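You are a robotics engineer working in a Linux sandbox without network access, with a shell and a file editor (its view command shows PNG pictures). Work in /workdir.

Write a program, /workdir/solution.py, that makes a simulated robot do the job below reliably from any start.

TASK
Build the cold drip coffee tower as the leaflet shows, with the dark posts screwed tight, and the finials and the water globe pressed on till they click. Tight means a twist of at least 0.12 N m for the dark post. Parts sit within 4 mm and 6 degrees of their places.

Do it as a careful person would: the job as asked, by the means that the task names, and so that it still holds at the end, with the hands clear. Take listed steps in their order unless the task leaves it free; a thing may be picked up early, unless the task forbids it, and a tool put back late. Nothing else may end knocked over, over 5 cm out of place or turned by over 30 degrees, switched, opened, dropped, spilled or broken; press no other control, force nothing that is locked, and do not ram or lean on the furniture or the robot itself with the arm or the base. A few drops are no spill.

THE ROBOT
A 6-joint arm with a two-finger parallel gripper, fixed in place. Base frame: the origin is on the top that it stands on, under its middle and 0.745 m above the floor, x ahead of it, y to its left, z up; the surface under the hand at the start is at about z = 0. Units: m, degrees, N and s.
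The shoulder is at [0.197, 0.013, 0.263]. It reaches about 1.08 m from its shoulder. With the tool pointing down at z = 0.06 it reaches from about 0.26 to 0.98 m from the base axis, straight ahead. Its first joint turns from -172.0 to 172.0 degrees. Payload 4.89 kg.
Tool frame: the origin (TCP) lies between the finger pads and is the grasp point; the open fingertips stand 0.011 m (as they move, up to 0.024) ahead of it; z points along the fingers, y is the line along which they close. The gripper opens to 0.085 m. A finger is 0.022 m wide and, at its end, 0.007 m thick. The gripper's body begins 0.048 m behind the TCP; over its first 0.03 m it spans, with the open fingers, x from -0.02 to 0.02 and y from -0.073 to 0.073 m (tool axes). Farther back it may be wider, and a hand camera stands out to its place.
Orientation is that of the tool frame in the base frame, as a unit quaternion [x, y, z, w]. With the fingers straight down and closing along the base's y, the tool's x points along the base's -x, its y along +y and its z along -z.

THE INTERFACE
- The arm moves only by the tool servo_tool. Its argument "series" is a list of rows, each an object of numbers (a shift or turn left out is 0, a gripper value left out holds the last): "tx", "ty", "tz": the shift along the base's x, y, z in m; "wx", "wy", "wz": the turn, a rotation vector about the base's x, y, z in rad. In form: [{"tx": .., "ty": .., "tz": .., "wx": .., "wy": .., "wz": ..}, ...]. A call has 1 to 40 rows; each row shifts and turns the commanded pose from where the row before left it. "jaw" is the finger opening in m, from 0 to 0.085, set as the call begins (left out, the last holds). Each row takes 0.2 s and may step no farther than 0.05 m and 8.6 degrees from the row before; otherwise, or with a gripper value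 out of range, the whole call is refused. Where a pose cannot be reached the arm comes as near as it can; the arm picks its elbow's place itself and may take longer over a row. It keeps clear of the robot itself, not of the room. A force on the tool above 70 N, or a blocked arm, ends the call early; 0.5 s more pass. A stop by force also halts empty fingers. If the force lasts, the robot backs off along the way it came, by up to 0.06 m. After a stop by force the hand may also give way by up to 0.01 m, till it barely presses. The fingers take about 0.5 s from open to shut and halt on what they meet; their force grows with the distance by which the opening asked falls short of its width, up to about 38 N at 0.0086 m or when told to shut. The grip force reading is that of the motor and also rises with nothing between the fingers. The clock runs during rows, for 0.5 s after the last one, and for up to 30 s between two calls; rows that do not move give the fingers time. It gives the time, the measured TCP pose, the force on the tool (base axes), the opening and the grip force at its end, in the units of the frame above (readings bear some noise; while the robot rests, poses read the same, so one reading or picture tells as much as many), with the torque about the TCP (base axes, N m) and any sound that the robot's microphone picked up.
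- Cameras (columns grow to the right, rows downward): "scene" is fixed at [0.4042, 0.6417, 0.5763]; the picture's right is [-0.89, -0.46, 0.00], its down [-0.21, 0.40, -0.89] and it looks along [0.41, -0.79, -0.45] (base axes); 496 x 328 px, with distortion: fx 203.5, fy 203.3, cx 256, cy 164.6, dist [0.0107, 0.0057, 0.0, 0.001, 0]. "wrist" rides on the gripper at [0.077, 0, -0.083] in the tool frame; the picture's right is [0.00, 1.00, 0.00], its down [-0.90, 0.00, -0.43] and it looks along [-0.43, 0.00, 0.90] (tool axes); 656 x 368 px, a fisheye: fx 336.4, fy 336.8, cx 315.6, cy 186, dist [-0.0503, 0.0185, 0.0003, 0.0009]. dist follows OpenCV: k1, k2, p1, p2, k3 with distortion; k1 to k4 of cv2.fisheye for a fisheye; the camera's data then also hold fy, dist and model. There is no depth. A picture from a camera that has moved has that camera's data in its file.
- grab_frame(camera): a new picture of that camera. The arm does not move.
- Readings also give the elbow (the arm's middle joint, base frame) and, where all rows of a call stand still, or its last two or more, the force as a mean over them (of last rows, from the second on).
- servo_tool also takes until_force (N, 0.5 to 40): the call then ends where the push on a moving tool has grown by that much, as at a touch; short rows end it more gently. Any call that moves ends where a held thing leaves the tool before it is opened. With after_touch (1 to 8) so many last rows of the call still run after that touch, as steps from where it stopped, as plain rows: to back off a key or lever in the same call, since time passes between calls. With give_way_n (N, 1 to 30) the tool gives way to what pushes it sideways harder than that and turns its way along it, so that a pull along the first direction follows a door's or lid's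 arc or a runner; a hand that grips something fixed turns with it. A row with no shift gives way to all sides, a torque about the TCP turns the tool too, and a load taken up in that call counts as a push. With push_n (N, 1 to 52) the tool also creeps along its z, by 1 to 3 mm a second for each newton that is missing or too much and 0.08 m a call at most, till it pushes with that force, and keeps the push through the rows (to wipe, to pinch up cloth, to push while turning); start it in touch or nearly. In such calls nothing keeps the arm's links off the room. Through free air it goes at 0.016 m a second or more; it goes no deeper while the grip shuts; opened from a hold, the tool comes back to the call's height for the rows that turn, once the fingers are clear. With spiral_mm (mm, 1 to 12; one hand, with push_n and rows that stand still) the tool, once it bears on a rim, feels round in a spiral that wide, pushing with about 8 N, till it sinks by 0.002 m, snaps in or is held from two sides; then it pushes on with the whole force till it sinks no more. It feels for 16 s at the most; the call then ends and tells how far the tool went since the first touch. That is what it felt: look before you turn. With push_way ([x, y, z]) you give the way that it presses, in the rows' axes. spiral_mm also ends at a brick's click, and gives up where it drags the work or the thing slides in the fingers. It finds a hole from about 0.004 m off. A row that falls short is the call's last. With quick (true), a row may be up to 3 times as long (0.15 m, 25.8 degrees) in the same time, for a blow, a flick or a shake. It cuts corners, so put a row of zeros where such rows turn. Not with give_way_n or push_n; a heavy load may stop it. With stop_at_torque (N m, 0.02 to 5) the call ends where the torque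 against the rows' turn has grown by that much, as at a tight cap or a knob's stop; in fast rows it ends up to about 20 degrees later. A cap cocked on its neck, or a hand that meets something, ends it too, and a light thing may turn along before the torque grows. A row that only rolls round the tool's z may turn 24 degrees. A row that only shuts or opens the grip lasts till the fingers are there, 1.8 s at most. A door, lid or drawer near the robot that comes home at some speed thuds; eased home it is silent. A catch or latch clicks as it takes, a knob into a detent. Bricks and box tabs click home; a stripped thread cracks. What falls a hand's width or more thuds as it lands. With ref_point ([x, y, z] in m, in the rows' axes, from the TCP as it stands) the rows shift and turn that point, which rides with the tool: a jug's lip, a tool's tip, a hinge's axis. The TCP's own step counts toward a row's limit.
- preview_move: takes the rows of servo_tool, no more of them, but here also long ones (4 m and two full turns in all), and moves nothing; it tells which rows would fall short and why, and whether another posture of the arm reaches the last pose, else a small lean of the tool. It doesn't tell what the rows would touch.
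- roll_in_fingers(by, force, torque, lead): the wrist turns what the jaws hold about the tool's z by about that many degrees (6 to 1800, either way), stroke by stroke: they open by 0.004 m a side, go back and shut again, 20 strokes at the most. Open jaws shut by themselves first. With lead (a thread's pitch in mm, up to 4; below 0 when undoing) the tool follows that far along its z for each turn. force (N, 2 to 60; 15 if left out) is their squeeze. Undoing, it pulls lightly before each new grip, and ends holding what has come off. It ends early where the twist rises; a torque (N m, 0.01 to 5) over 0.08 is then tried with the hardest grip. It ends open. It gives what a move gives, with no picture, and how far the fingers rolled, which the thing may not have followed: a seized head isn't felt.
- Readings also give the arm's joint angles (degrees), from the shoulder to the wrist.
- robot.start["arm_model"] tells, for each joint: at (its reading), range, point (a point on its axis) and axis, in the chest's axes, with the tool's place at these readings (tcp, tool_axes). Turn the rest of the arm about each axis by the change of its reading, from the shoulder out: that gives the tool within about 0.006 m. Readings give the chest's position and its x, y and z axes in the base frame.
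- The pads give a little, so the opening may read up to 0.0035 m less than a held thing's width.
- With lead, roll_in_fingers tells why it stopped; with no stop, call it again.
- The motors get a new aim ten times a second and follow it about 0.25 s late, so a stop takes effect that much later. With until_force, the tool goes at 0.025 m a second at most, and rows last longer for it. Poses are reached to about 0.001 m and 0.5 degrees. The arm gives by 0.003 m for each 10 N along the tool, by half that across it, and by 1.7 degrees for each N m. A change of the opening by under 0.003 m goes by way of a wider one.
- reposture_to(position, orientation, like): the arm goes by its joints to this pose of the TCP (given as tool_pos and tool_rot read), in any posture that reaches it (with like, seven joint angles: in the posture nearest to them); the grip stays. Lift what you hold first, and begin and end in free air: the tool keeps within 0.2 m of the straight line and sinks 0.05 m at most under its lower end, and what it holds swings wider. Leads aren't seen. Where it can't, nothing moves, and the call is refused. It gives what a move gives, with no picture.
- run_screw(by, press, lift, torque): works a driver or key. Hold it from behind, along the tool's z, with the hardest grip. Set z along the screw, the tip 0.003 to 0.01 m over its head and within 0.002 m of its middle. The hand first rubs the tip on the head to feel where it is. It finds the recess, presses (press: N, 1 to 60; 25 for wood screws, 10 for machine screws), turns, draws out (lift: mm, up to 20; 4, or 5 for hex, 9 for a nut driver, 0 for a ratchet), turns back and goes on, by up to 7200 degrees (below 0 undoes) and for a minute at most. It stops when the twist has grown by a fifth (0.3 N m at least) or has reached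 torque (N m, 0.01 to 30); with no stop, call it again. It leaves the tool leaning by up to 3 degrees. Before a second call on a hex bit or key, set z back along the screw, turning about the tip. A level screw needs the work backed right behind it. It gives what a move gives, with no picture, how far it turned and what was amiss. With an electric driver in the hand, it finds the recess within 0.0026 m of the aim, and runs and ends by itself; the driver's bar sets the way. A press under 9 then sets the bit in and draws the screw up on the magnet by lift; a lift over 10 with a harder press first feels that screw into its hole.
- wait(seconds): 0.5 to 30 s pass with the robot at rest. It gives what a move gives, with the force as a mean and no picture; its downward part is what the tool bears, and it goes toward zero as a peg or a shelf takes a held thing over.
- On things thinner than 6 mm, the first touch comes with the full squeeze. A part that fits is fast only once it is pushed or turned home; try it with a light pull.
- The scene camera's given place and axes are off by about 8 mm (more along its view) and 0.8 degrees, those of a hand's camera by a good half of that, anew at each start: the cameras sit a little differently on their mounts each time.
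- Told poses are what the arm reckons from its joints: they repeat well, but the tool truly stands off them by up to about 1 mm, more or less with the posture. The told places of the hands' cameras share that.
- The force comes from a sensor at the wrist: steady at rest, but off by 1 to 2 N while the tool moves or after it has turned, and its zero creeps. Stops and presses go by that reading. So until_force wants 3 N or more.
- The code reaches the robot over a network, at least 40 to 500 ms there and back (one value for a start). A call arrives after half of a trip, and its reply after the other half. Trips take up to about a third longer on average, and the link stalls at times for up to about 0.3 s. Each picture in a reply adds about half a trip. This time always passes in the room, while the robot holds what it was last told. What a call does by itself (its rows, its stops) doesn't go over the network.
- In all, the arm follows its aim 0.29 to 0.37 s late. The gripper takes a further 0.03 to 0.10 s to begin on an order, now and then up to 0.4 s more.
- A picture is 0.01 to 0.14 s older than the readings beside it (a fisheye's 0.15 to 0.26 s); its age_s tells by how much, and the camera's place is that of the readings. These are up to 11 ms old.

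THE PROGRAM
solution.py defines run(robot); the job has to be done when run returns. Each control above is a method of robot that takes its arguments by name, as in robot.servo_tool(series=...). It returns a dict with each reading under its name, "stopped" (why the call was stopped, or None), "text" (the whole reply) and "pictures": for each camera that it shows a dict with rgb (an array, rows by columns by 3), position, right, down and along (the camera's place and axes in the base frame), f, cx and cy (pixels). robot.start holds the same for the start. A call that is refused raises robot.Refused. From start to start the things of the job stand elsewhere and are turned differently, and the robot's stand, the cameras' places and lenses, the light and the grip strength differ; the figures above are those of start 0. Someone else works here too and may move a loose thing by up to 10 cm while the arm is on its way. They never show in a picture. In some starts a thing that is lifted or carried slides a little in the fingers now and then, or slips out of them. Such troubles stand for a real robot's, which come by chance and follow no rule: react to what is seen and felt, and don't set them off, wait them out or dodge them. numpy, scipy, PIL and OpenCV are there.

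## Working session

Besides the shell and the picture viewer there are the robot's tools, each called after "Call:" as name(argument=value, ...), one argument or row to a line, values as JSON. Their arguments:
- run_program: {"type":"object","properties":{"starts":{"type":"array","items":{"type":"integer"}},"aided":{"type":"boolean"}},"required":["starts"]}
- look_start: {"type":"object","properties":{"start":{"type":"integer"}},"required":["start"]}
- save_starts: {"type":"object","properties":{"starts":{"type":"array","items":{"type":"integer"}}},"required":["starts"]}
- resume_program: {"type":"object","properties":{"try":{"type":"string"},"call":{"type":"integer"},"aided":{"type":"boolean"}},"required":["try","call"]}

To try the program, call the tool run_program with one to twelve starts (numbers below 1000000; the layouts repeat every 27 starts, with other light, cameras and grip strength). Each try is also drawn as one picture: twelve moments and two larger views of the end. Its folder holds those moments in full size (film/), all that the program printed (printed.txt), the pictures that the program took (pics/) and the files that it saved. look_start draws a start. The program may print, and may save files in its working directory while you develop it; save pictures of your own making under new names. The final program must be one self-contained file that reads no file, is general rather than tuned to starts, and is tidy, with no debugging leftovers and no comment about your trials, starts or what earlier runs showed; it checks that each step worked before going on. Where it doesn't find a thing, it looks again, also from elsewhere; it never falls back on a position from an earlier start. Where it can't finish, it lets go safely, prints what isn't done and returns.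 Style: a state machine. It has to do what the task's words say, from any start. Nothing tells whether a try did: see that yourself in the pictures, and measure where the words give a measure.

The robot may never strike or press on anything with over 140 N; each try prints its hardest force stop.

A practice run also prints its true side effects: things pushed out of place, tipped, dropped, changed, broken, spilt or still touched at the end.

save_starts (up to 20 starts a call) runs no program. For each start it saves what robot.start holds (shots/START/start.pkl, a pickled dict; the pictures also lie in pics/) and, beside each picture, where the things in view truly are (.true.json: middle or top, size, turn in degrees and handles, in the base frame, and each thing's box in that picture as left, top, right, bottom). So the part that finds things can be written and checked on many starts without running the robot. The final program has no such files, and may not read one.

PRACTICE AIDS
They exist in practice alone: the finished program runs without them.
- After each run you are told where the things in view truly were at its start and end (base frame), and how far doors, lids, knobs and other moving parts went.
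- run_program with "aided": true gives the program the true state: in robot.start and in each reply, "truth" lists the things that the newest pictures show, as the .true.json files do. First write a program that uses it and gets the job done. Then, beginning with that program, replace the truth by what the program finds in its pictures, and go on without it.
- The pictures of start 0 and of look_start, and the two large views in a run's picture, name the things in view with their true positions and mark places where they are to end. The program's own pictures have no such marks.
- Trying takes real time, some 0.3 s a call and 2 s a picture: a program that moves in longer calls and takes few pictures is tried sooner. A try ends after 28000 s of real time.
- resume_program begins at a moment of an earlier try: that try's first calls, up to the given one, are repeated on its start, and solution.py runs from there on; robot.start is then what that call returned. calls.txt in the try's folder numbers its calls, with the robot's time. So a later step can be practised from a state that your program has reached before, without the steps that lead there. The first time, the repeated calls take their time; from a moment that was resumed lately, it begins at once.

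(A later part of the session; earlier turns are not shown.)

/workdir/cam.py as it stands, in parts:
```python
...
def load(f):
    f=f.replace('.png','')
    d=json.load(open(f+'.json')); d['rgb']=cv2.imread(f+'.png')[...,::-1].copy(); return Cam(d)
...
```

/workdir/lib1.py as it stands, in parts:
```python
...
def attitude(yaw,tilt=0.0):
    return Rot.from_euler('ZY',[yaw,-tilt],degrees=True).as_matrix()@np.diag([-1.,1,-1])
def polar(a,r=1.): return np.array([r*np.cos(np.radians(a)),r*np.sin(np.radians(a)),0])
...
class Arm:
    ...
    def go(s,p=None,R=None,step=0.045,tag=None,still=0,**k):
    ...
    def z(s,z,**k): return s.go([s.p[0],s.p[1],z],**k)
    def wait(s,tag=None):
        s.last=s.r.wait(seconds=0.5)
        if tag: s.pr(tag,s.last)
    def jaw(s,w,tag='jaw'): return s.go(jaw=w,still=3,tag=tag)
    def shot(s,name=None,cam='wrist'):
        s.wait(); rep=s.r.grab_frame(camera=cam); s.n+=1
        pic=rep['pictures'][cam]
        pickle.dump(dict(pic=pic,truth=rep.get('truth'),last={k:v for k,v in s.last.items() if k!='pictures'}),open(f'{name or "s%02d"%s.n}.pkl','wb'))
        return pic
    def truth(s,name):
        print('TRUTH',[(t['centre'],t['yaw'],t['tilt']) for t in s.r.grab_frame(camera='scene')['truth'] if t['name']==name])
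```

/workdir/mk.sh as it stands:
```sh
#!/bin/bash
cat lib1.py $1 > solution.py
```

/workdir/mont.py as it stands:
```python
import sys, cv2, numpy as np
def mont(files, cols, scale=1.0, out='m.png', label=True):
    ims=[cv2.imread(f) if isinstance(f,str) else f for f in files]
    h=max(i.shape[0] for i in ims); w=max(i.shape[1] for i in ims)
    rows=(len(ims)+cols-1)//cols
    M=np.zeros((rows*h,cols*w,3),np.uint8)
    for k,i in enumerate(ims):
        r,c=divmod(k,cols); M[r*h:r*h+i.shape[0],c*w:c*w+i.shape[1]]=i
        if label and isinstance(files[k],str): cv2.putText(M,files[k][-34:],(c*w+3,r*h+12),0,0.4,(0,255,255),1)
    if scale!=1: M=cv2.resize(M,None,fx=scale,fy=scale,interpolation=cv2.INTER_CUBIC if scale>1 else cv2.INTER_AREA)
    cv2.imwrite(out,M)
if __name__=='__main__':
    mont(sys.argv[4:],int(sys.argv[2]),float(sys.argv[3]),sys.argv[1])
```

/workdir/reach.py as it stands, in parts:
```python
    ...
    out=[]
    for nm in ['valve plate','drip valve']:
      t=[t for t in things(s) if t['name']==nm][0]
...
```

View /workdir/pics/m1.png

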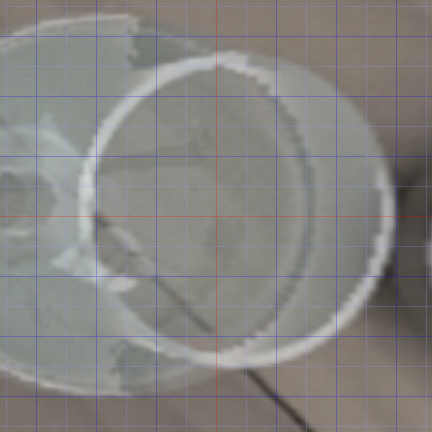

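```bash
cd /workdir; d=$(ls -d runs/* | tail -1); head -n 29 $d/printed.txt | cut -c1-230 | sed "s/{'mean force[^]]*\]//"; cat > pk.py <<'E'
import pickle,sys,cv2
from mont import mont
d=sys.argv[1]
mont([pickle.load(open(f'{d}/{n}.pkl','rb'))['pic']['rgb'][...,::-1] for n in sys.argv[2:]],3,1,'pics/m1.png')
E
python3 pk.py $d carafe_over ring_over glass_over filter_in dish_over end
```

```text
dark at 147.0 [0.7879, -0.3925, 0.1082] e [-0.1  0.5  0.2] F [0.0, -0.2, 0.1] T [0.04, 0.01, 0.01] w 0.0451 0.0 }
  grip 148.8 [0.7879, -0.3925, 0.1083] e [-0.1  0.5  0.3] F [-0.3, -0.2, 0.0] T [-0.02, 0.01, 0.0] w 0.0218 37.4 }
  over 155.9 [0.5895, -0.2114, 0.135] e [0.  0.9 0. ] F [-0.6, -0.3, -1.3] T [0.06, -0.06, -0.01] w 0.0218 38.0 }
  touch 159.2 [0.5887, -0.212, 0.1163] e [-0.8  0.3 11.3] F [0.0, 0.0, 0.9] T [-0.07, 0.08, 0.0] w 0.0218 38.1 {'stopped': 'stopped in row 7: the force on the tool chang'}
  after 160.2 [0.5887, -0.212, 0.1163] e [-0.8  0.3 11.3] F [-0.2, 0.3, 0.5] T [-0.09, 0.04, 0.01] w 0.0218 38.0 }
roll 222.2 [0.5885, -0.2113, 0.1122] e [-0.2  0.7 -4.1] F [-1.0, 5.8, 1.2] T [-0.71, -0.23, 0.0] w 0.0333 0.0 , 'fingers rolled': 1080.0, 'strokes': 7}
dark at 237.0 [0.8297, -0.437, 0.1082] e [0.7 0.  0.2] F [-0.2, -0.1, -0.1] T [0.01, -0.03, 0.01] w 0.0451 0.1 }
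  grip 238.7 [0.8297, -0.437, 0.1084] e [0.7 0.  0.4] F [-0.6, -0.6, 0.2] T [0.09, -0.09, 0.0] w 0.0218 38.1 }
  over 246.6 [0.6251, -0.1074, 0.1351] e [ 0.  -0.2  0.1] F [-0.2, -0.8, -0.8] T [0.11, -0.03, -0.01] w 0.0218 37.5 }
  touch 249.9 [0.6258, -0.107, 0.1167] e [ 0.7  0.2 11.7] F [-0.3, 0.1, -2.6] T [-0.01, -0.19, 0.0] w 0.0218 37.3 {'stopped': 'stopped in row 7: the force on the tool chang'}
  after 251.0 [0.6255, -0.1071, 0.1177] e [ 0.4  0.1 12.7] F [2.7, 1.8, -1.6] T [0.01, -0.06, 0.0] w 0.0218 37.6 }
roll 314.0 [0.6219, -0.1056, 0.1135] e [-3.6  1.5 -4.2] F [-1.4, 6.5, 0.6] T [-0.81, -0.26, 0.0] w 0.034 0.0 , 'fingers rolled': 1070.0, 'strokes': 7}
carafe at 328.0 [0.4695, -0.1087, 0.081] e [0.5 0.3 0. ] F [-0.9, -0.6, -1.5] T [0.08, -0.13, 0.0] w 0.0699 0.1 }
  grip 329.7 [0.4695, -0.1087, 0.0813] e [0.5 0.3 0.3] F [-0.8, -0.3, 2.3] T [0.11, -0.04, -0.01] w 0.0437 38.2 }
  over 336.1 [0.6378, -0.1698, 0.1247] e [ 0.3  0.2 -0.3] F [-1.1, -1.0, -1.5] T [0.14, -0.18, 0.0] w 0.0437 37.4 }
  touch 339.3 [0.6373, -0.1695, 0.1053] e [-0.2  0.5  5.3] F [0.2, 0.5, 1.4] T [0.01, 0.1, 0.01] w 0.0437 37.7 {'stopped': 'stopped in row 7: the force on the tool chang'}
  after 340.3 [0.6373, -0.1696, 0.1053] e [-0.2  0.4  5.3] F [0.3, 0.5, 0.7] T [0.01, 0.11, 0.01] w 0.0433 37.5 }
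TRUTH [([0.637, -0.169, 0.065], 131.0, 0)]
ring at 350.4 [0.8498, -0.2227, 0.0193] e [ 0.5 -0.1  0.8] F [0.0, -0.5, -0.2] T [0.09, 0.0, -0.01] w 0.0784 0.1 }
  grip 352.0 [0.8499, -0.2227, 0.019] e [ 0.6 -0.1  0.5] F [0.0, -0.7, 1.2] T [0.11, 0.16, 0.0] w 0.0681 37.9 }
  over 358.5 [0.6465, -0.1732, 0.1723] e [ 0.5 -0.3  0.3] F [0.9, -2.5, -0.6] T [0.31, 0.14, 0.0] w 0.0681 38.2 }
  touch 361.2 [0.6464, -0.173, 0.1616] e [ 0.4 -0.1 33.6] F [0.5, 0.0, 0.4] T [0.03, 0.1, 0.01] w 0.0681 37.9 {'stopped': 'stopped in row 5: the force on the tool chang'}
  after 362.2 [0.6465, -0.173, 0.1617] e [ 0.5 -0.1 33.7] F [-0.1, 0.1, 0.0] T [0.01, 0.02, 0.01] w 0.0681 37.8 }
TRUTH [([0.652, -0.176, 0.143], -109.0, 11)]
glass at 373.3 [0.4813, 0.2556, 0.0683] e [-0.7 -0.4  0.3] F [-0.4, -0.3, 0.9] T [0.03, -0.06, 0.0] w 0.0755 0.1 }
  grip 374.9 [0.4813, 0.2556, 0.0687] e [-0.7 -0.4  0.7] F [0.1, -0.4, 0.5] T [0.05, -0.02, 0.0] w 0.05 37.4 }
  over 382.7 [0.6362, -0.1717, 0.2111] e [-1.3 -1.7  6.1] F [-6.4, -2.1, 14.7] T [0.04, -0.08, -0.02] w 0.0496 36.7 }
  touch 384.9 [0.6361, -0.1714, 0.2112] e [-1.4 -1.4 31.2] F [-1.1, -2.3, 2.3] T [0.06, 0.2, 0.0] w 0.0496 36.0 {'stopped': 'stopped in row 2: the force on the tool chang'}
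  after 386.0 [0.6361, -0.171, 0.2114] e [-1.4 -1.  31.4] F [-1.0, -3.3, 2.1] T [0.01, 0.26, 0.01] w 0.0496 37.1 }
```

View /workdir/pics/m1.png

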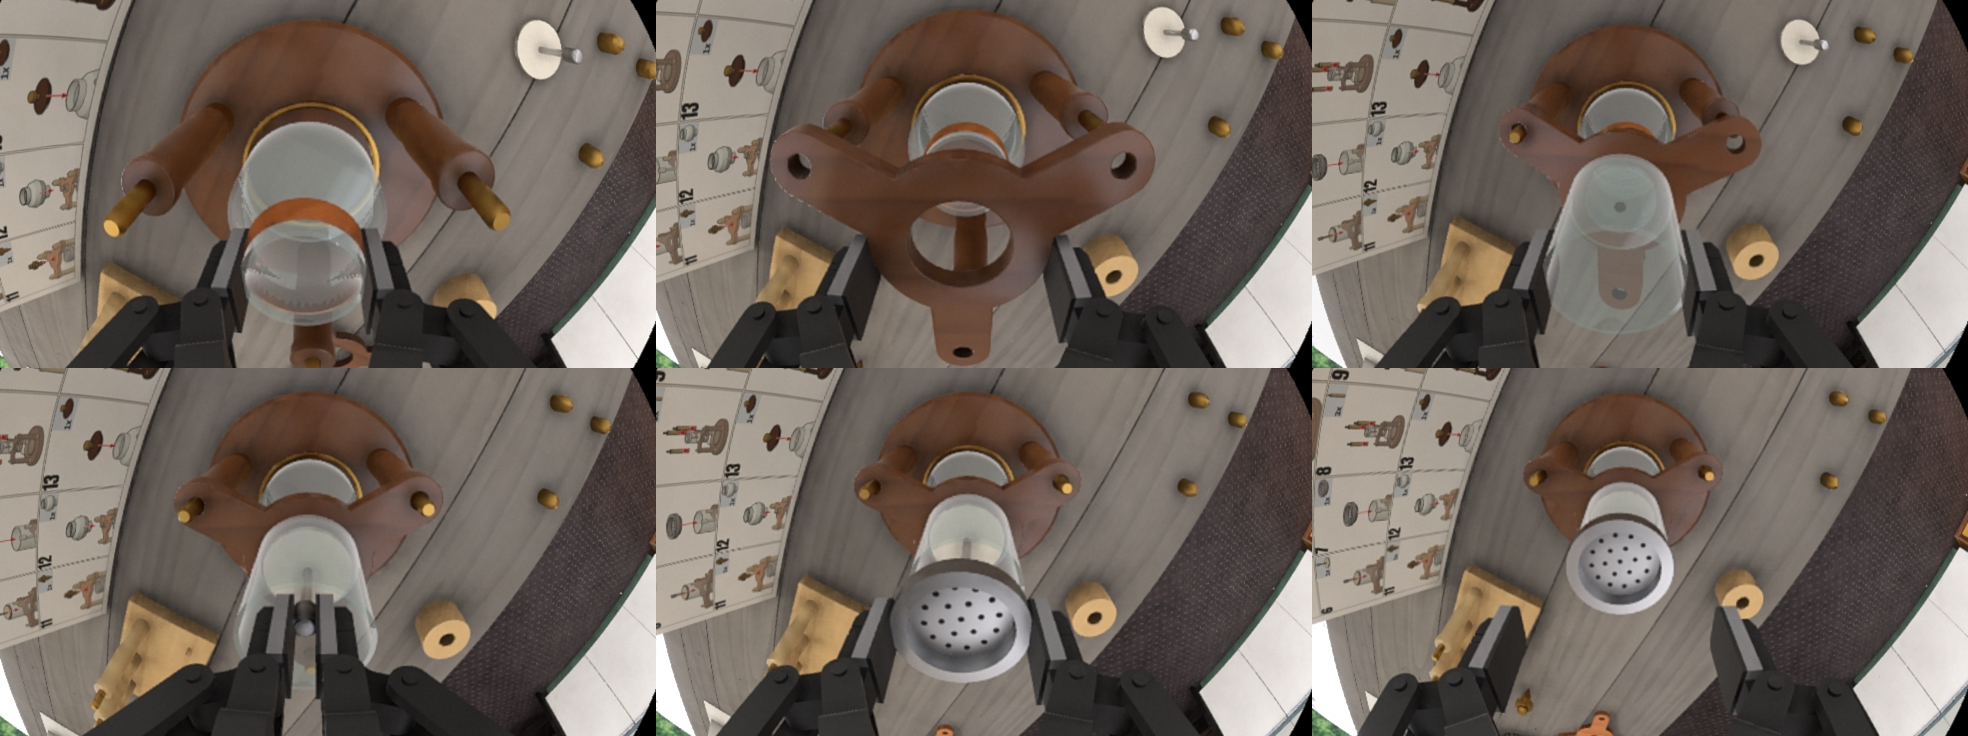

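```bash
cd /workdir
cat > e1.py <<'E'
def run(robot):
    a=Arm(robot)
    B=np.array([0.6363,-0.1683,0])
    def pick(P,z,yaw,w,H=0.25,name='',tilt=0):
        P=np.array([P[0],P[1],0.])
        a.z(H); a.go(P+[0,0,H if not tilt else 0.2],attitude(yaw,tilt),jaw=w)
        a.z(z+0.03); a.z(z,step=0.02,until_force=8); a.wait(name+' at'); a.jaw(0.0,'  grip')
        a.z(z+0.03,step=0.01); a.z(H if not tilt else 0.2)
    def put(P,z0,z1,yaw,F=6,name='',tilt=0):
        a.go([P[0],P[1],a.p[2]],attitude(yaw,tilt)); a.z(z0); a.wait('  over'); a.shot(name+'_over')
        a.z(z1,step=0.004,until_force=F,tag='  touch')
    def free(w,dz=0.05):
        a.jaw(w,None); a.z(a.p[2]+dz,step=0.02)
    hub=np.array([1.0464,-0.3657,0]); R=attitude(-33,20); tip=hub+polar(147,0.05)+[0,0,0.0052]; p=tip-R[:,2]*0.024
    a.go([0.8,-0.28,0.25]); a.go(p+[-0.02,0.01,0.1],R,jaw=0.05); a.go(p+[0,0,0.03]); a.shot('vp'); a.z(p[2],step=0.01,until_force=8); a.wait('vp at'); a.jaw(0,'grip'); a.z(0.07,step=0.01)
    H=np.array([0.84,-0.21,0]); a.go(a.p+H-hub); a.shot('vp_held'); a.z(p[2]-0.004,step=0.005,until_force=4,tag='down'); free(0.05); a.truth('valve plate'); a.z(0.3)
    for P,ang in [((0.704,-0.388),-16.8),((0.744,-0.433),-136.8),((0.784,-0.477),103.2)]:
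        pick(P,0.120,-3,0.04,0.37,'pale'); put(B+polar(ang,0.064),0.25,0.22,ang if ang==-16.8 else ang+90 if ang<0 else ang-90,name='pale%d'%ang); free(0.04,0.08)
    a.truth('pale post')
    a.z(0.35); a.go([0.84,-0.21,0.25],attitude(-93)); pick(H+polar(-93,0.009),0.0185,-93,0.078,0.25,'vplate'); a.go([0.8,-0.2,0.31])
    put(B+polar(-16.8,0.009),0.28,0.243,-16.8,F=4,name='vplate'); free(0.078); a.truth('valve plate')
    a.shot('end')
E
./mk.sh e1.py
```

```text
(no output)
```

Call:
resume_program(
  try="010_start0",
  call=131,
  aided=true,
)

```text
start 0: the program ran to its end; ended at 526 s after 93 calls; force stops 0; side effects: none; picture: runs/011_start0/film.png
truly, at the start (base frame, m): tower base middle [0.637, -0.17, 0.018], turned 131.0 degrees; pale post middle [0.784, -0.477, 0.082], turned 132.0 degrees; pale post middle [0.744, -0.433, 0.082], turned 132.0 degrees; pale post middle [0.704, -0.388, 0.082], turned 132.0 degrees; coffee carafe middle [0.469, -0.109, 0.041], turned 132.0 degrees; wide ring plate middle [0.853, -0.229, 0.005], turned -147.0 degrees; grounds glass middle [0.482, 0.256, 0.035], turned 124.0 degrees; ceramic filter middle [0.606, 0.015, 0.025], turned -88.0 degrees; drip dish middle [0.505, 0.025, 0.009], turned 139.0 degrees; valve plate middle [1.033, -0.357, 0.005], turned 57.0 degrees; drip valve middle [0.9, -0.423, 0.026], turned -46.0 degrees; globe lid middle [0.481, 0.133, 0.016], turned 115.0 degrees; dark post middle [0.829, -0.437, 0.079], turned 132.0 degrees; brass finial middle [0.61, 0.096, 0.013], turned 144.0 degrees; dark post middle [0.788, -0.393, 0.079], turned 132.0 degrees; brass finial middle [0.704, 0.063, 0.013], turned -138.0 degrees
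truly, at the end (base frame, m): tower base middle [0.636, -0.168, 0.018], turned 133.0 degrees; pale post middle [0.65, -0.018, 0.01], turned 164.0 degrees; pale post middle [0.59, -0.212, 0.189], turned 88.0 degrees; pale post middle [0.698, -0.187, 0.188], turned 118.0 degrees; coffee carafe middle [0.637, -0.169, 0.065], turned 131.0 degrees; wide ring plate middle [0.652, -0.173, 0.122], turned -107.0 degrees; grounds glass middle [0.637, -0.168, 0.154], turned 131.0 degrees; ceramic filter middle [0.606, 0.015, 0.025], turned -88.0 degrees; drip dish middle [0.505, 0.025, 0.009], turned 139.0 degrees; valve plate middle [0.824, -0.214, 0.005], turned 57.0 degrees; drip valve middle [0.9, -0.423, 0.026], turned -46.0 degrees; globe lid middle [0.481, 0.133, 0.016], turned 115.0 degrees; dark post middle [0.621, -0.106, 0.084], turned 143.0 degrees; brass finial middle [0.61, 0.096, 0.013], turned 144.0 degrees; dark post middle [0.589, -0.212, 0.084], turned 134.0 degrees; brass finial middle [0.704, 0.063, 0.013], turned -138.0 degrees
': 1}
  grip 478.7 [0.7735, -0.4643, 0.1194] e [-10.5  12.7  -0.6] F [-0.8, 0.0, -0.6] T [0.0, -0.12, -0.01] w 0.0166 37.8 {'mean force': [-0.61, -0.2, -0.48], 'hardest press of base, trunk or arm so far': '74 N', 'stops so far': 1}
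  over 486.7 [0.612, -0.0934, 0.2494] e [-9.7 12.6 -0.6] F [0.6, -1.9, -0.7] T [0.24, 0.11, 0.0] w 0.0166 37.7 {'mean force': [0.53, -1.72, -0.61], 'hardest press of base, trunk or arm so far': '74 N', 'stops so far': 1}
  touch 490.1 [0.6127, -0.0936, 0.2267] e [-9.  12.4  6.7] F [-0.8, 0.1, 0.7] T [-0.01, -0.12, 0.02] w 0.0166 37.8 {'stopped': 'stopped in row 8: the force on the tool chang', 'hardest press of base, trunk or arm so far': '74 N', 'stops so far': 1}
  after 491.1 [0.6127, -0.0936, 0.2267] e [-9.  12.4  6.7] F [-0.9, 0.0, 0.2] T [0.0, -0.14, 0.01] w 0.0166 38.0 {'mean force': [-0.92, 0.07, 0.43], 'hardest press of base, trunk or arm so far': '74 N', 'stops so far': 1}
TRUTH [([0.65, -0.018, 0.01], 164.0, 90), ([0.59, -0.212, 0.189], 88.0, 1), ([0.698, -0.187, 0.188], 118.0, 1)]
go 505.2 [0.8466, -0.2239, 0.0509] e [ 7.1 -4.9 32.4] F [1.3, -0.7, -0.8] T [0.09, 0.18, -0.01] w 0.0784 0.2 {'stopped': 'stopped in row 2: the arm was blocked (forearm on something outside); the commanded pose is now the measured one', 'the forearm leant on something, up to 96 N': '', 'hardest press of base, trunk or arm so far': '96 N', 'stops so far': 2}
  after 506.3 [0.8466, -0.2239, 0.0507] e [ 7.1 -4.9 32.2] F [0.9, -0.8, -0.6] T [0.11, 0.13, -0.02] w 0.0784 0.1 {'mean force': [1.08, -0.72, -0.51], 'hardest press of base, trunk or arm so far': '96 N', 'stops so far': 2}
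vplate at 507.3 [0.8466, -0.2238, 0.0507] e [0.  0.1 0. ] F [0.9, -0.8, -0.6] T [0.11, 0.12, -0.01] w 0.0784 0.0 {'mean force': [1.08, -0.86, -0.58], 'hardest press of base, trunk or arm so far': '96 N', 'stops so far': 2}
  grip 509.2 [0.8466, -0.2239, 0.0507] e [0. 0. 0.] F [0.6, -0.5, -0.5] T [0.08, 0.09, -0.02] w 0.0 30.6 {'mean force': [0.53, -0.51, -0.43], 'hardest press of base, trunk or arm so far': '96 N', 'stops so far': 2}
  over 517.6 [0.6447, -0.1709, 0.2803] e [-0.2  0.   0.3] F [0.8, -4.4, -0.9] T [0.56, 0.15, 0.0] w 0.0 30.1 {'mean force': [0.9, -4.21, -0.95], 'hardest press of base, trunk or arm so far': '96 N', 'stops so far': 2}
  touch 521.4 [0.645, -0.1708, 0.2433] e [0.1 0.1 0.3] F [0.8, -0.3, 0.6] T [0.05, 0.12, -0.01] w 0.0 31.0 {'hardest press of base, trunk or arm so far': '96 N', 'stops so far': 2}
TRUTH [([0.824, -0.214, 0.005], 57.0, 0)]
```

```bash
cd /workdir; d=$(ls -d runs/* | tail -1); head -n 16 $d/printed.txt | cut -c1-230 | sed "s/{'mean force[^]]*\]//"; python3 pk.py $d vp vp_held pale-16_over pale103_over vplate_over end
```

```text
vp at 403.1 [0.998, -0.3342, 0.0276] e [ 0.4 -0.2 -0.2] F [-0.3, 0.1, -0.4] T [-0.02, -0.06, 0.0] w 0.05 0.0 }
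grip 405.0 [0.998, -0.3342, 0.0275] e [ 0.4 -0.2 -0.3] F [0.9, -0.2, -0.1] T [0.04, 0.12, -0.03] w 0.0259 37.7 }
down 414.0 [0.7885, -0.1909, 0.0456] e [ -2.7 -12.6  21.8] F [0.2, 1.2, 0.6] T [-0.1, 0.11, -0.06] w 0.0259 37.6 {'stopped': 'stopped in row 10: the arm was blocked (forearm on something outside); the commanded pose is now the mea
  after 415.1 [0.7885, -0.191, 0.0456] e [ -2.7 -12.7  21.8] F [-0.3, 0.3, 0.4] T [0.01, 0.02, -0.01] w 0.0259 37.9 , 'hardest press of base, trunk or arm so far': '74 N', 'stops so far': 1}
TRUTH [([0.824, -0.214, 0.005], 57.0, 0)]
pale at 428.7 [0.7037, -0.3873, 0.1212] e [-0.3  0.7  1.2] F [0.2, 0.2, -0.2] T [-0.03, 0.04, -0.01] w 0.04 0.0 , 'hardest press of base, trunk or arm so far': '74 N', 'stops so far': 1}
  grip 430.5 [0.7037, -0.3874, 0.1213] e [-0.3  0.6  1.3] F [0.3, 0.0, 0.7] T [-0.07, 0.05, -0.01] w 0.0185 37.6 , 'hardest press of base, trunk or arm so far': '74 N', 'stops so far': 1}
  over 437.4 [0.6971, -0.1868, 0.2511] e [-0.5 -0.   1.1] F [0.5, 1.0, -0.8] T [-0.13, 0.07, -0.01] w 0.0185 37.7 , 'hardest press of base, trunk or arm so far': '74 N', 'stops so far': 1}
  touch 440.7 [0.6972, -0.187, 0.2276] e [-0.4 -0.2  7.6] F [-0.9, -0.2, 0.7] T [0.05, -0.15, 0.0] w 0.0185 37.7 {'stopped': 'stopped in row 8: the force on the tool chang', 'hardest press of base, trunk or arm so far': '74 N', 's
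  after 441.8 [0.6972, -0.187, 0.2276] e [-0.4 -0.2  7.6] F [-0.8, -0.1, 0.5] T [0.02, -0.15, 0.0] w 0.0185 38.1 , 'hardest press of base, trunk or arm so far': '74 N', 'stops so far': 1}
pale at 452.3 [0.7435, -0.4324, 0.1206] e [-0.5  0.6  0.6] F [-0.5, 1.1, -1.2] T [-0.13, -0.06, 0.01] w 0.04 0.1 , 'hardest press of base, trunk or arm so far': '74 N', 'stops so far': 1}
  grip 454.0 [0.7435, -0.4325, 0.1207] e [-0.5  0.5  0.7] F [-0.3, 0.8, 1.5] T [-0.08, 0.08, -0.01] w 0.0185 37.5 , 'hardest press of base, trunk or arm so far': '74 N', 'stops so far': 1}
  over 461.2 [0.5901, -0.2122, 0.2502] e [ 0.5 -0.1  0.2] F [0.3, 3.7, -0.1] T [-0.49, 0.03, 0.01] w 0.0185 37.8 , 'hardest press of base, trunk or arm so far': '74 N', 'stops so far': 1}
  touch 464.5 [0.5894, -0.2118, 0.2278] e [-0.2  0.3  7.8] F [-1.1, 0.0, 1.3] T [0.05, -0.1, 0.01] w 0.0185 37.2 {'stopped': 'stopped in row 8: the force on the tool chang', 'hardest press of base, trunk or arm so far': '74 N', 's
  after 465.6 [0.5894, -0.2117, 0.2278] e [-0.2  0.4  7.8] F [-1.2, -0.2, 1.0] T [0.07, -0.12, 0.0] w 0.0185 37.2 , 'hardest press of base, trunk or arm so far': '74 N', 'stops so far': 1}
pale at 476.9 [0.7736, -0.4642, 0.1196] e [-10.4  12.8  -0.4] F [-0.7, -0.9, 0.0] T [0.12, -0.1, -0.01] w 0.04 0.1 , 'hardest press of base, trunk or arm so far': '74 N', 'stops so far': 1}
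```

View /workdir/pics/m1.png

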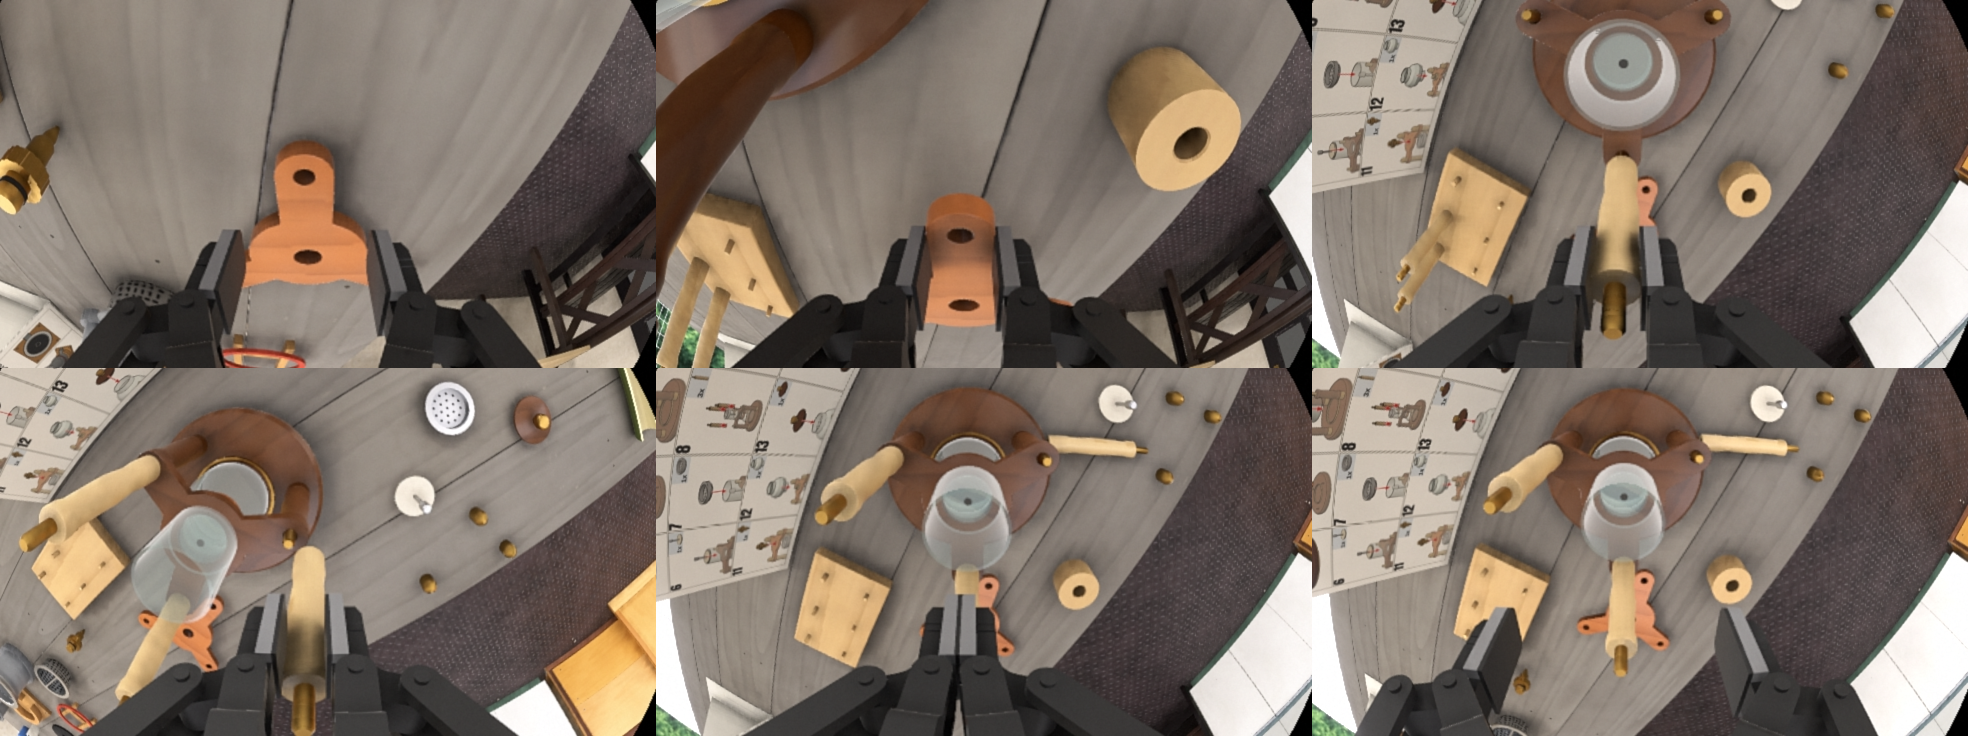

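```bash
cd /workdir
cat > e1.py <<'E'
def run(robot):
    a=Arm(robot)
    a.z(0.38)
    def st(s,t): return np.array([s+t,t-s,0])/np.sqrt(2)
    a.go([0.5,0.0,0.38],attitude(-60))
    for i,s in enumerate([0.14,0.29,0.44,0.59,0.74]):
        a.go(st(s,0.39)+[0,0,0.37],attitude(-135,-10)); a.shot('sv%d'%i)
    B=np.array([t for t in robot.start['truth'] if t['name']=='tower base'][0]['centre']); B[2]=0
    for i,(yaw,tilt,z,back) in enumerate([(-160,0,0.20,0),(-115,22,0.2,0.06),(-70,0,0.17,-0.01),(10,0,0.29,0.02),(70,0,0.19,0)]):
        a.go(B-polar(yaw,back)+[0,0,z],attitude(yaw,tilt)); a.shot('cal%d'%i)
E
./mk.sh e1.py
```

```text
(no output)
```

Call:
run_program(
  starts=[1,7,11],
  aided=true,
)

```text
start 1: the program ran to its end; ended at 50 s after 32 calls; force stops 0; side effects: none; picture: runs/012_start1/film.png
truly, at the start (base frame, m): tower base middle [0.605, -0.102, 0.018], turned 135.0 degrees; pale post middle [0.724, -0.379, 0.082], turned 135.0 degrees; pale post middle [0.682, -0.337, 0.082], turned 135.0 degrees; pale post middle [0.64, -0.294, 0.082], turned 135.0 degrees; coffee carafe middle [0.449, -0.013, 0.041], turned -127.0 degrees; wide ring plate middle [0.814, -0.148, 0.005], turned -43.0 degrees; grounds glass middle [0.473, -0.165, 0.035], turned -46.0 degrees; ceramic filter middle [0.432, 0.329, 0.025], turned 109.0 degrees; drip dish middle [0.521, 0.234, 0.009], turned -43.0 degrees; valve plate middle [0.995, -0.265, 0.005], turned -45.0 degrees; drip valve middle [0.856, -0.278, 0.026], turned 81.0 degrees; globe lid middle [0.39, 0.243, 0.016], turned 118.0 degrees; dark post middle [0.767, -0.337, 0.079], turned 135.0 degrees; brass finial middle [0.571, 0.109, 0.013], turned -88.0 degrees; dark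 post middle [0.725, -0.294, 0.079], turned 135.0 degrees; brass finial middle [0.604, 0.065, 0.013], turned 58.0 degrees
truly, at the end (base frame, m): tower base middle [0.605, -0.102, 0.018], turned 135.0 degrees; pale post middle [0.724, -0.379, 0.082], turned 135.0 degrees; pale post middle [0.682, -0.337, 0.082], turned 135.0 degrees; pale post middle [0.64, -0.294, 0.082], turned 135.0 degrees; coffee carafe middle [0.449, -0.013, 0.041], turned -127.0 degrees; wide ring plate middle [0.814, -0.148, 0.005], turned -43.0 degrees; grounds glass middle [0.473, -0.165, 0.035], turned -46.0 degrees; ceramic filter middle [0.432, 0.329, 0.025], turned 109.0 degrees; drip dish middle [0.521, 0.234, 0.009], turned -43.0 degrees; valve plate middle [0.995, -0.265, 0.005], turned -45.0 degrees; drip valve middle [0.856, -0.278, 0.026], turned 81.0 degrees; globe lid middle [0.39, 0.243, 0.016], turned 118.0 degrees; dark post middle [0.767, -0.337, 0.079], turned 135.0 degrees; brass finial middle [0.571, 0.109, 0.013], turned -88.0 degrees; dark post middle [0.725, -0.294, 0.079], turned 135.0 degrees; brass finial middle [0.604, 0.065, 0.013], turned 58.0 degrees

start 7: the program ran to its end; ended at 38 s after 32 calls; force stops 0; side effects: none; picture: runs/012_start7/film.png
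truly, at the start (base frame, m): tower base middle [0.535, -0.101, 0.018], turned 130.0 degrees; pale post middle [0.691, -0.329, 0.082], turned 140.0 degrees; pale post middle [0.645, -0.29, 0.082], turned 140.0 degrees; pale post middle [0.599, -0.251, 0.082], turned 140.0 degrees; coffee carafe middle [0.389, 0.039, 0.041], turned -42.0 degrees; wide ring plate middle [0.773, -0.175, 0.005], turned 131.0 degrees; grounds glass middle [0.446, 0.323, 0.035], turned 8.0 degrees; ceramic filter middle [0.537, 0.233, 0.025], turned 173.0 degrees; drip dish middle [0.5, 0.116, 0.009], turned -131.0 degrees; valve plate middle [0.873, -0.364, 0.005], turned -29.0 degrees; drip valve middle [0.577, 0.134, 0.026], turned -138.0 degrees; globe lid middle [0.382, 0.254, 0.016], turned -103.0 degrees; dark post middle [0.729, -0.283, 0.079], turned 140.0 degrees; brass finial middle [0.462, 0.166, 0.013], turned 46.0 degrees; dark post middle [0.684, -0.244, 0.079], turned 140.0 degrees; brass finial middle [0.681, 0.114, 0.013], turned -179.0 degrees
truly, at the end (base frame, m): tower base middle [0.535, -0.101, 0.018], turned 130.0 degrees; pale post middle [0.691, -0.329, 0.082], turned 140.0 degrees; pale post middle [0.645, -0.29, 0.082], turned 140.0 degrees; pale post middle [0.599, -0.251, 0.082], turned 140.0 degrees; coffee carafe middle [0.389, 0.039, 0.041], turned -42.0 degrees; wide ring plate middle [0.773, -0.175, 0.005], turned 131.0 degrees; grounds glass middle [0.446, 0.323, 0.035], turned 8.0 degrees; ceramic filter middle [0.537, 0.233, 0.025], turned 173.0 degrees; drip dish middle [0.5, 0.116, 0.009], turned -131.0 degrees; valve plate middle [0.873, -0.364, 0.005], turned -29.0 degrees; drip valve middle [0.577, 0.134, 0.026], turned -138.0 degrees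; globe lid middle [0.382, 0.254, 0.016], turned -103.0 degrees; dark post middle [0.729, -0.283, 0.079], turned 140.0 degrees; brass finial middle [0.462, 0.166, 0.013], turned 46.0 degrees; dark post middle [0.684, -0.244, 0.079], turned 140.0 degrees; brass finial middle [0.681, 0.114, 0.013], turned -179.0 degrees

start 11: the program ran to its end; ended at 50 s after 32 calls; force stops 0; side effects: none; picture: runs/012_start11/film.png
truly, at the start (base frame, m): tower base middle [0.675, -0.177, 0.018], turned 134.0 degrees; pale post middle [0.795, -0.468, 0.082], turned 120.0 degrees; pale post middle [0.765, -0.416, 0.082], turned 120.0 degrees; pale post middle [0.735, -0.364, 0.082], turned 120.0 degrees; coffee carafe middle [0.369, -0.035, 0.041], turned 69.0 degrees; wide ring plate middle [0.869, -0.248, 0.005], turned -47.0 degrees; grounds glass middle [0.711, -0.012, 0.035], turned -48.0 degrees; ceramic filter middle [0.532, -0.227, 0.025], turned 65.0 degrees; drip dish middle [0.617, 0.042, 0.009], turned -44.0 degrees; valve plate middle [1.033, -0.342, 0.005], turned 12.0 degrees; drip valve middle [0.502, -0.107, 0.026], turned -116.0 degrees; globe lid middle [0.552, 0.143, 0.016], turned 70.0 degrees; dark post middle [0.847, -0.438, 0.079], turned 120.0 degrees; brass finial middle [0.606, -0.035, 0.013], turned -42.0 degrees; dark post middle [0.817, -0.386, 0.079], turned 120.0 degrees; brass finial middle [0.466, 0.138, 0.013], turned -63.0 degrees
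truly, at the end (base frame, m): tower base middle [0.675, -0.177, 0.018], turned 134.0 degrees; pale post middle [0.795, -0.468, 0.082], turned 120.0 degrees; pale post middle [0.765, -0.416, 0.082], turned 120.0 degrees; pale post middle [0.735, -0.364, 0.082], turned 120.0 degrees; coffee carafe middle [0.369, -0.035, 0.041], turned 69.0 degrees; wide ring plate middle [0.869, -0.248, 0.005], turned -47.0 degrees; grounds glass middle [0.711, -0.012, 0.035], turned -48.0 degrees; ceramic filter middle [0.532, -0.227, 0.025], turned 65.0 degrees; drip dish middle [0.617, 0.042, 0.009], turned -44.0 degrees; valve plate middle [1.033, -0.342, 0.005], turned 12.0 degrees; drip valve middle [0.502, -0.107, 0.026], turned -116.0 degrees; globe lid middle [0.552, 0.143, 0.016], turned 70.0 degrees; dark post middle [0.847, -0.438, 0.079], turned 120.0 degrees; brass finial middle [0.606, -0.035, 0.013], turned -42.0 degrees; dark post middle [0.817, -0.386, 0.079], turned 120.0 degrees; brass finial middle [0.466, 0.138, 0.013], turned -63.0 degrees
```

```bash
cd /workdir; d=$(ls -d runs/* | tail -1); python3 pk.py $d sv0 sv2 sv4 cal0 cal1 cal2 cal3 cal4 sv3
```

```text
(no output)
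```

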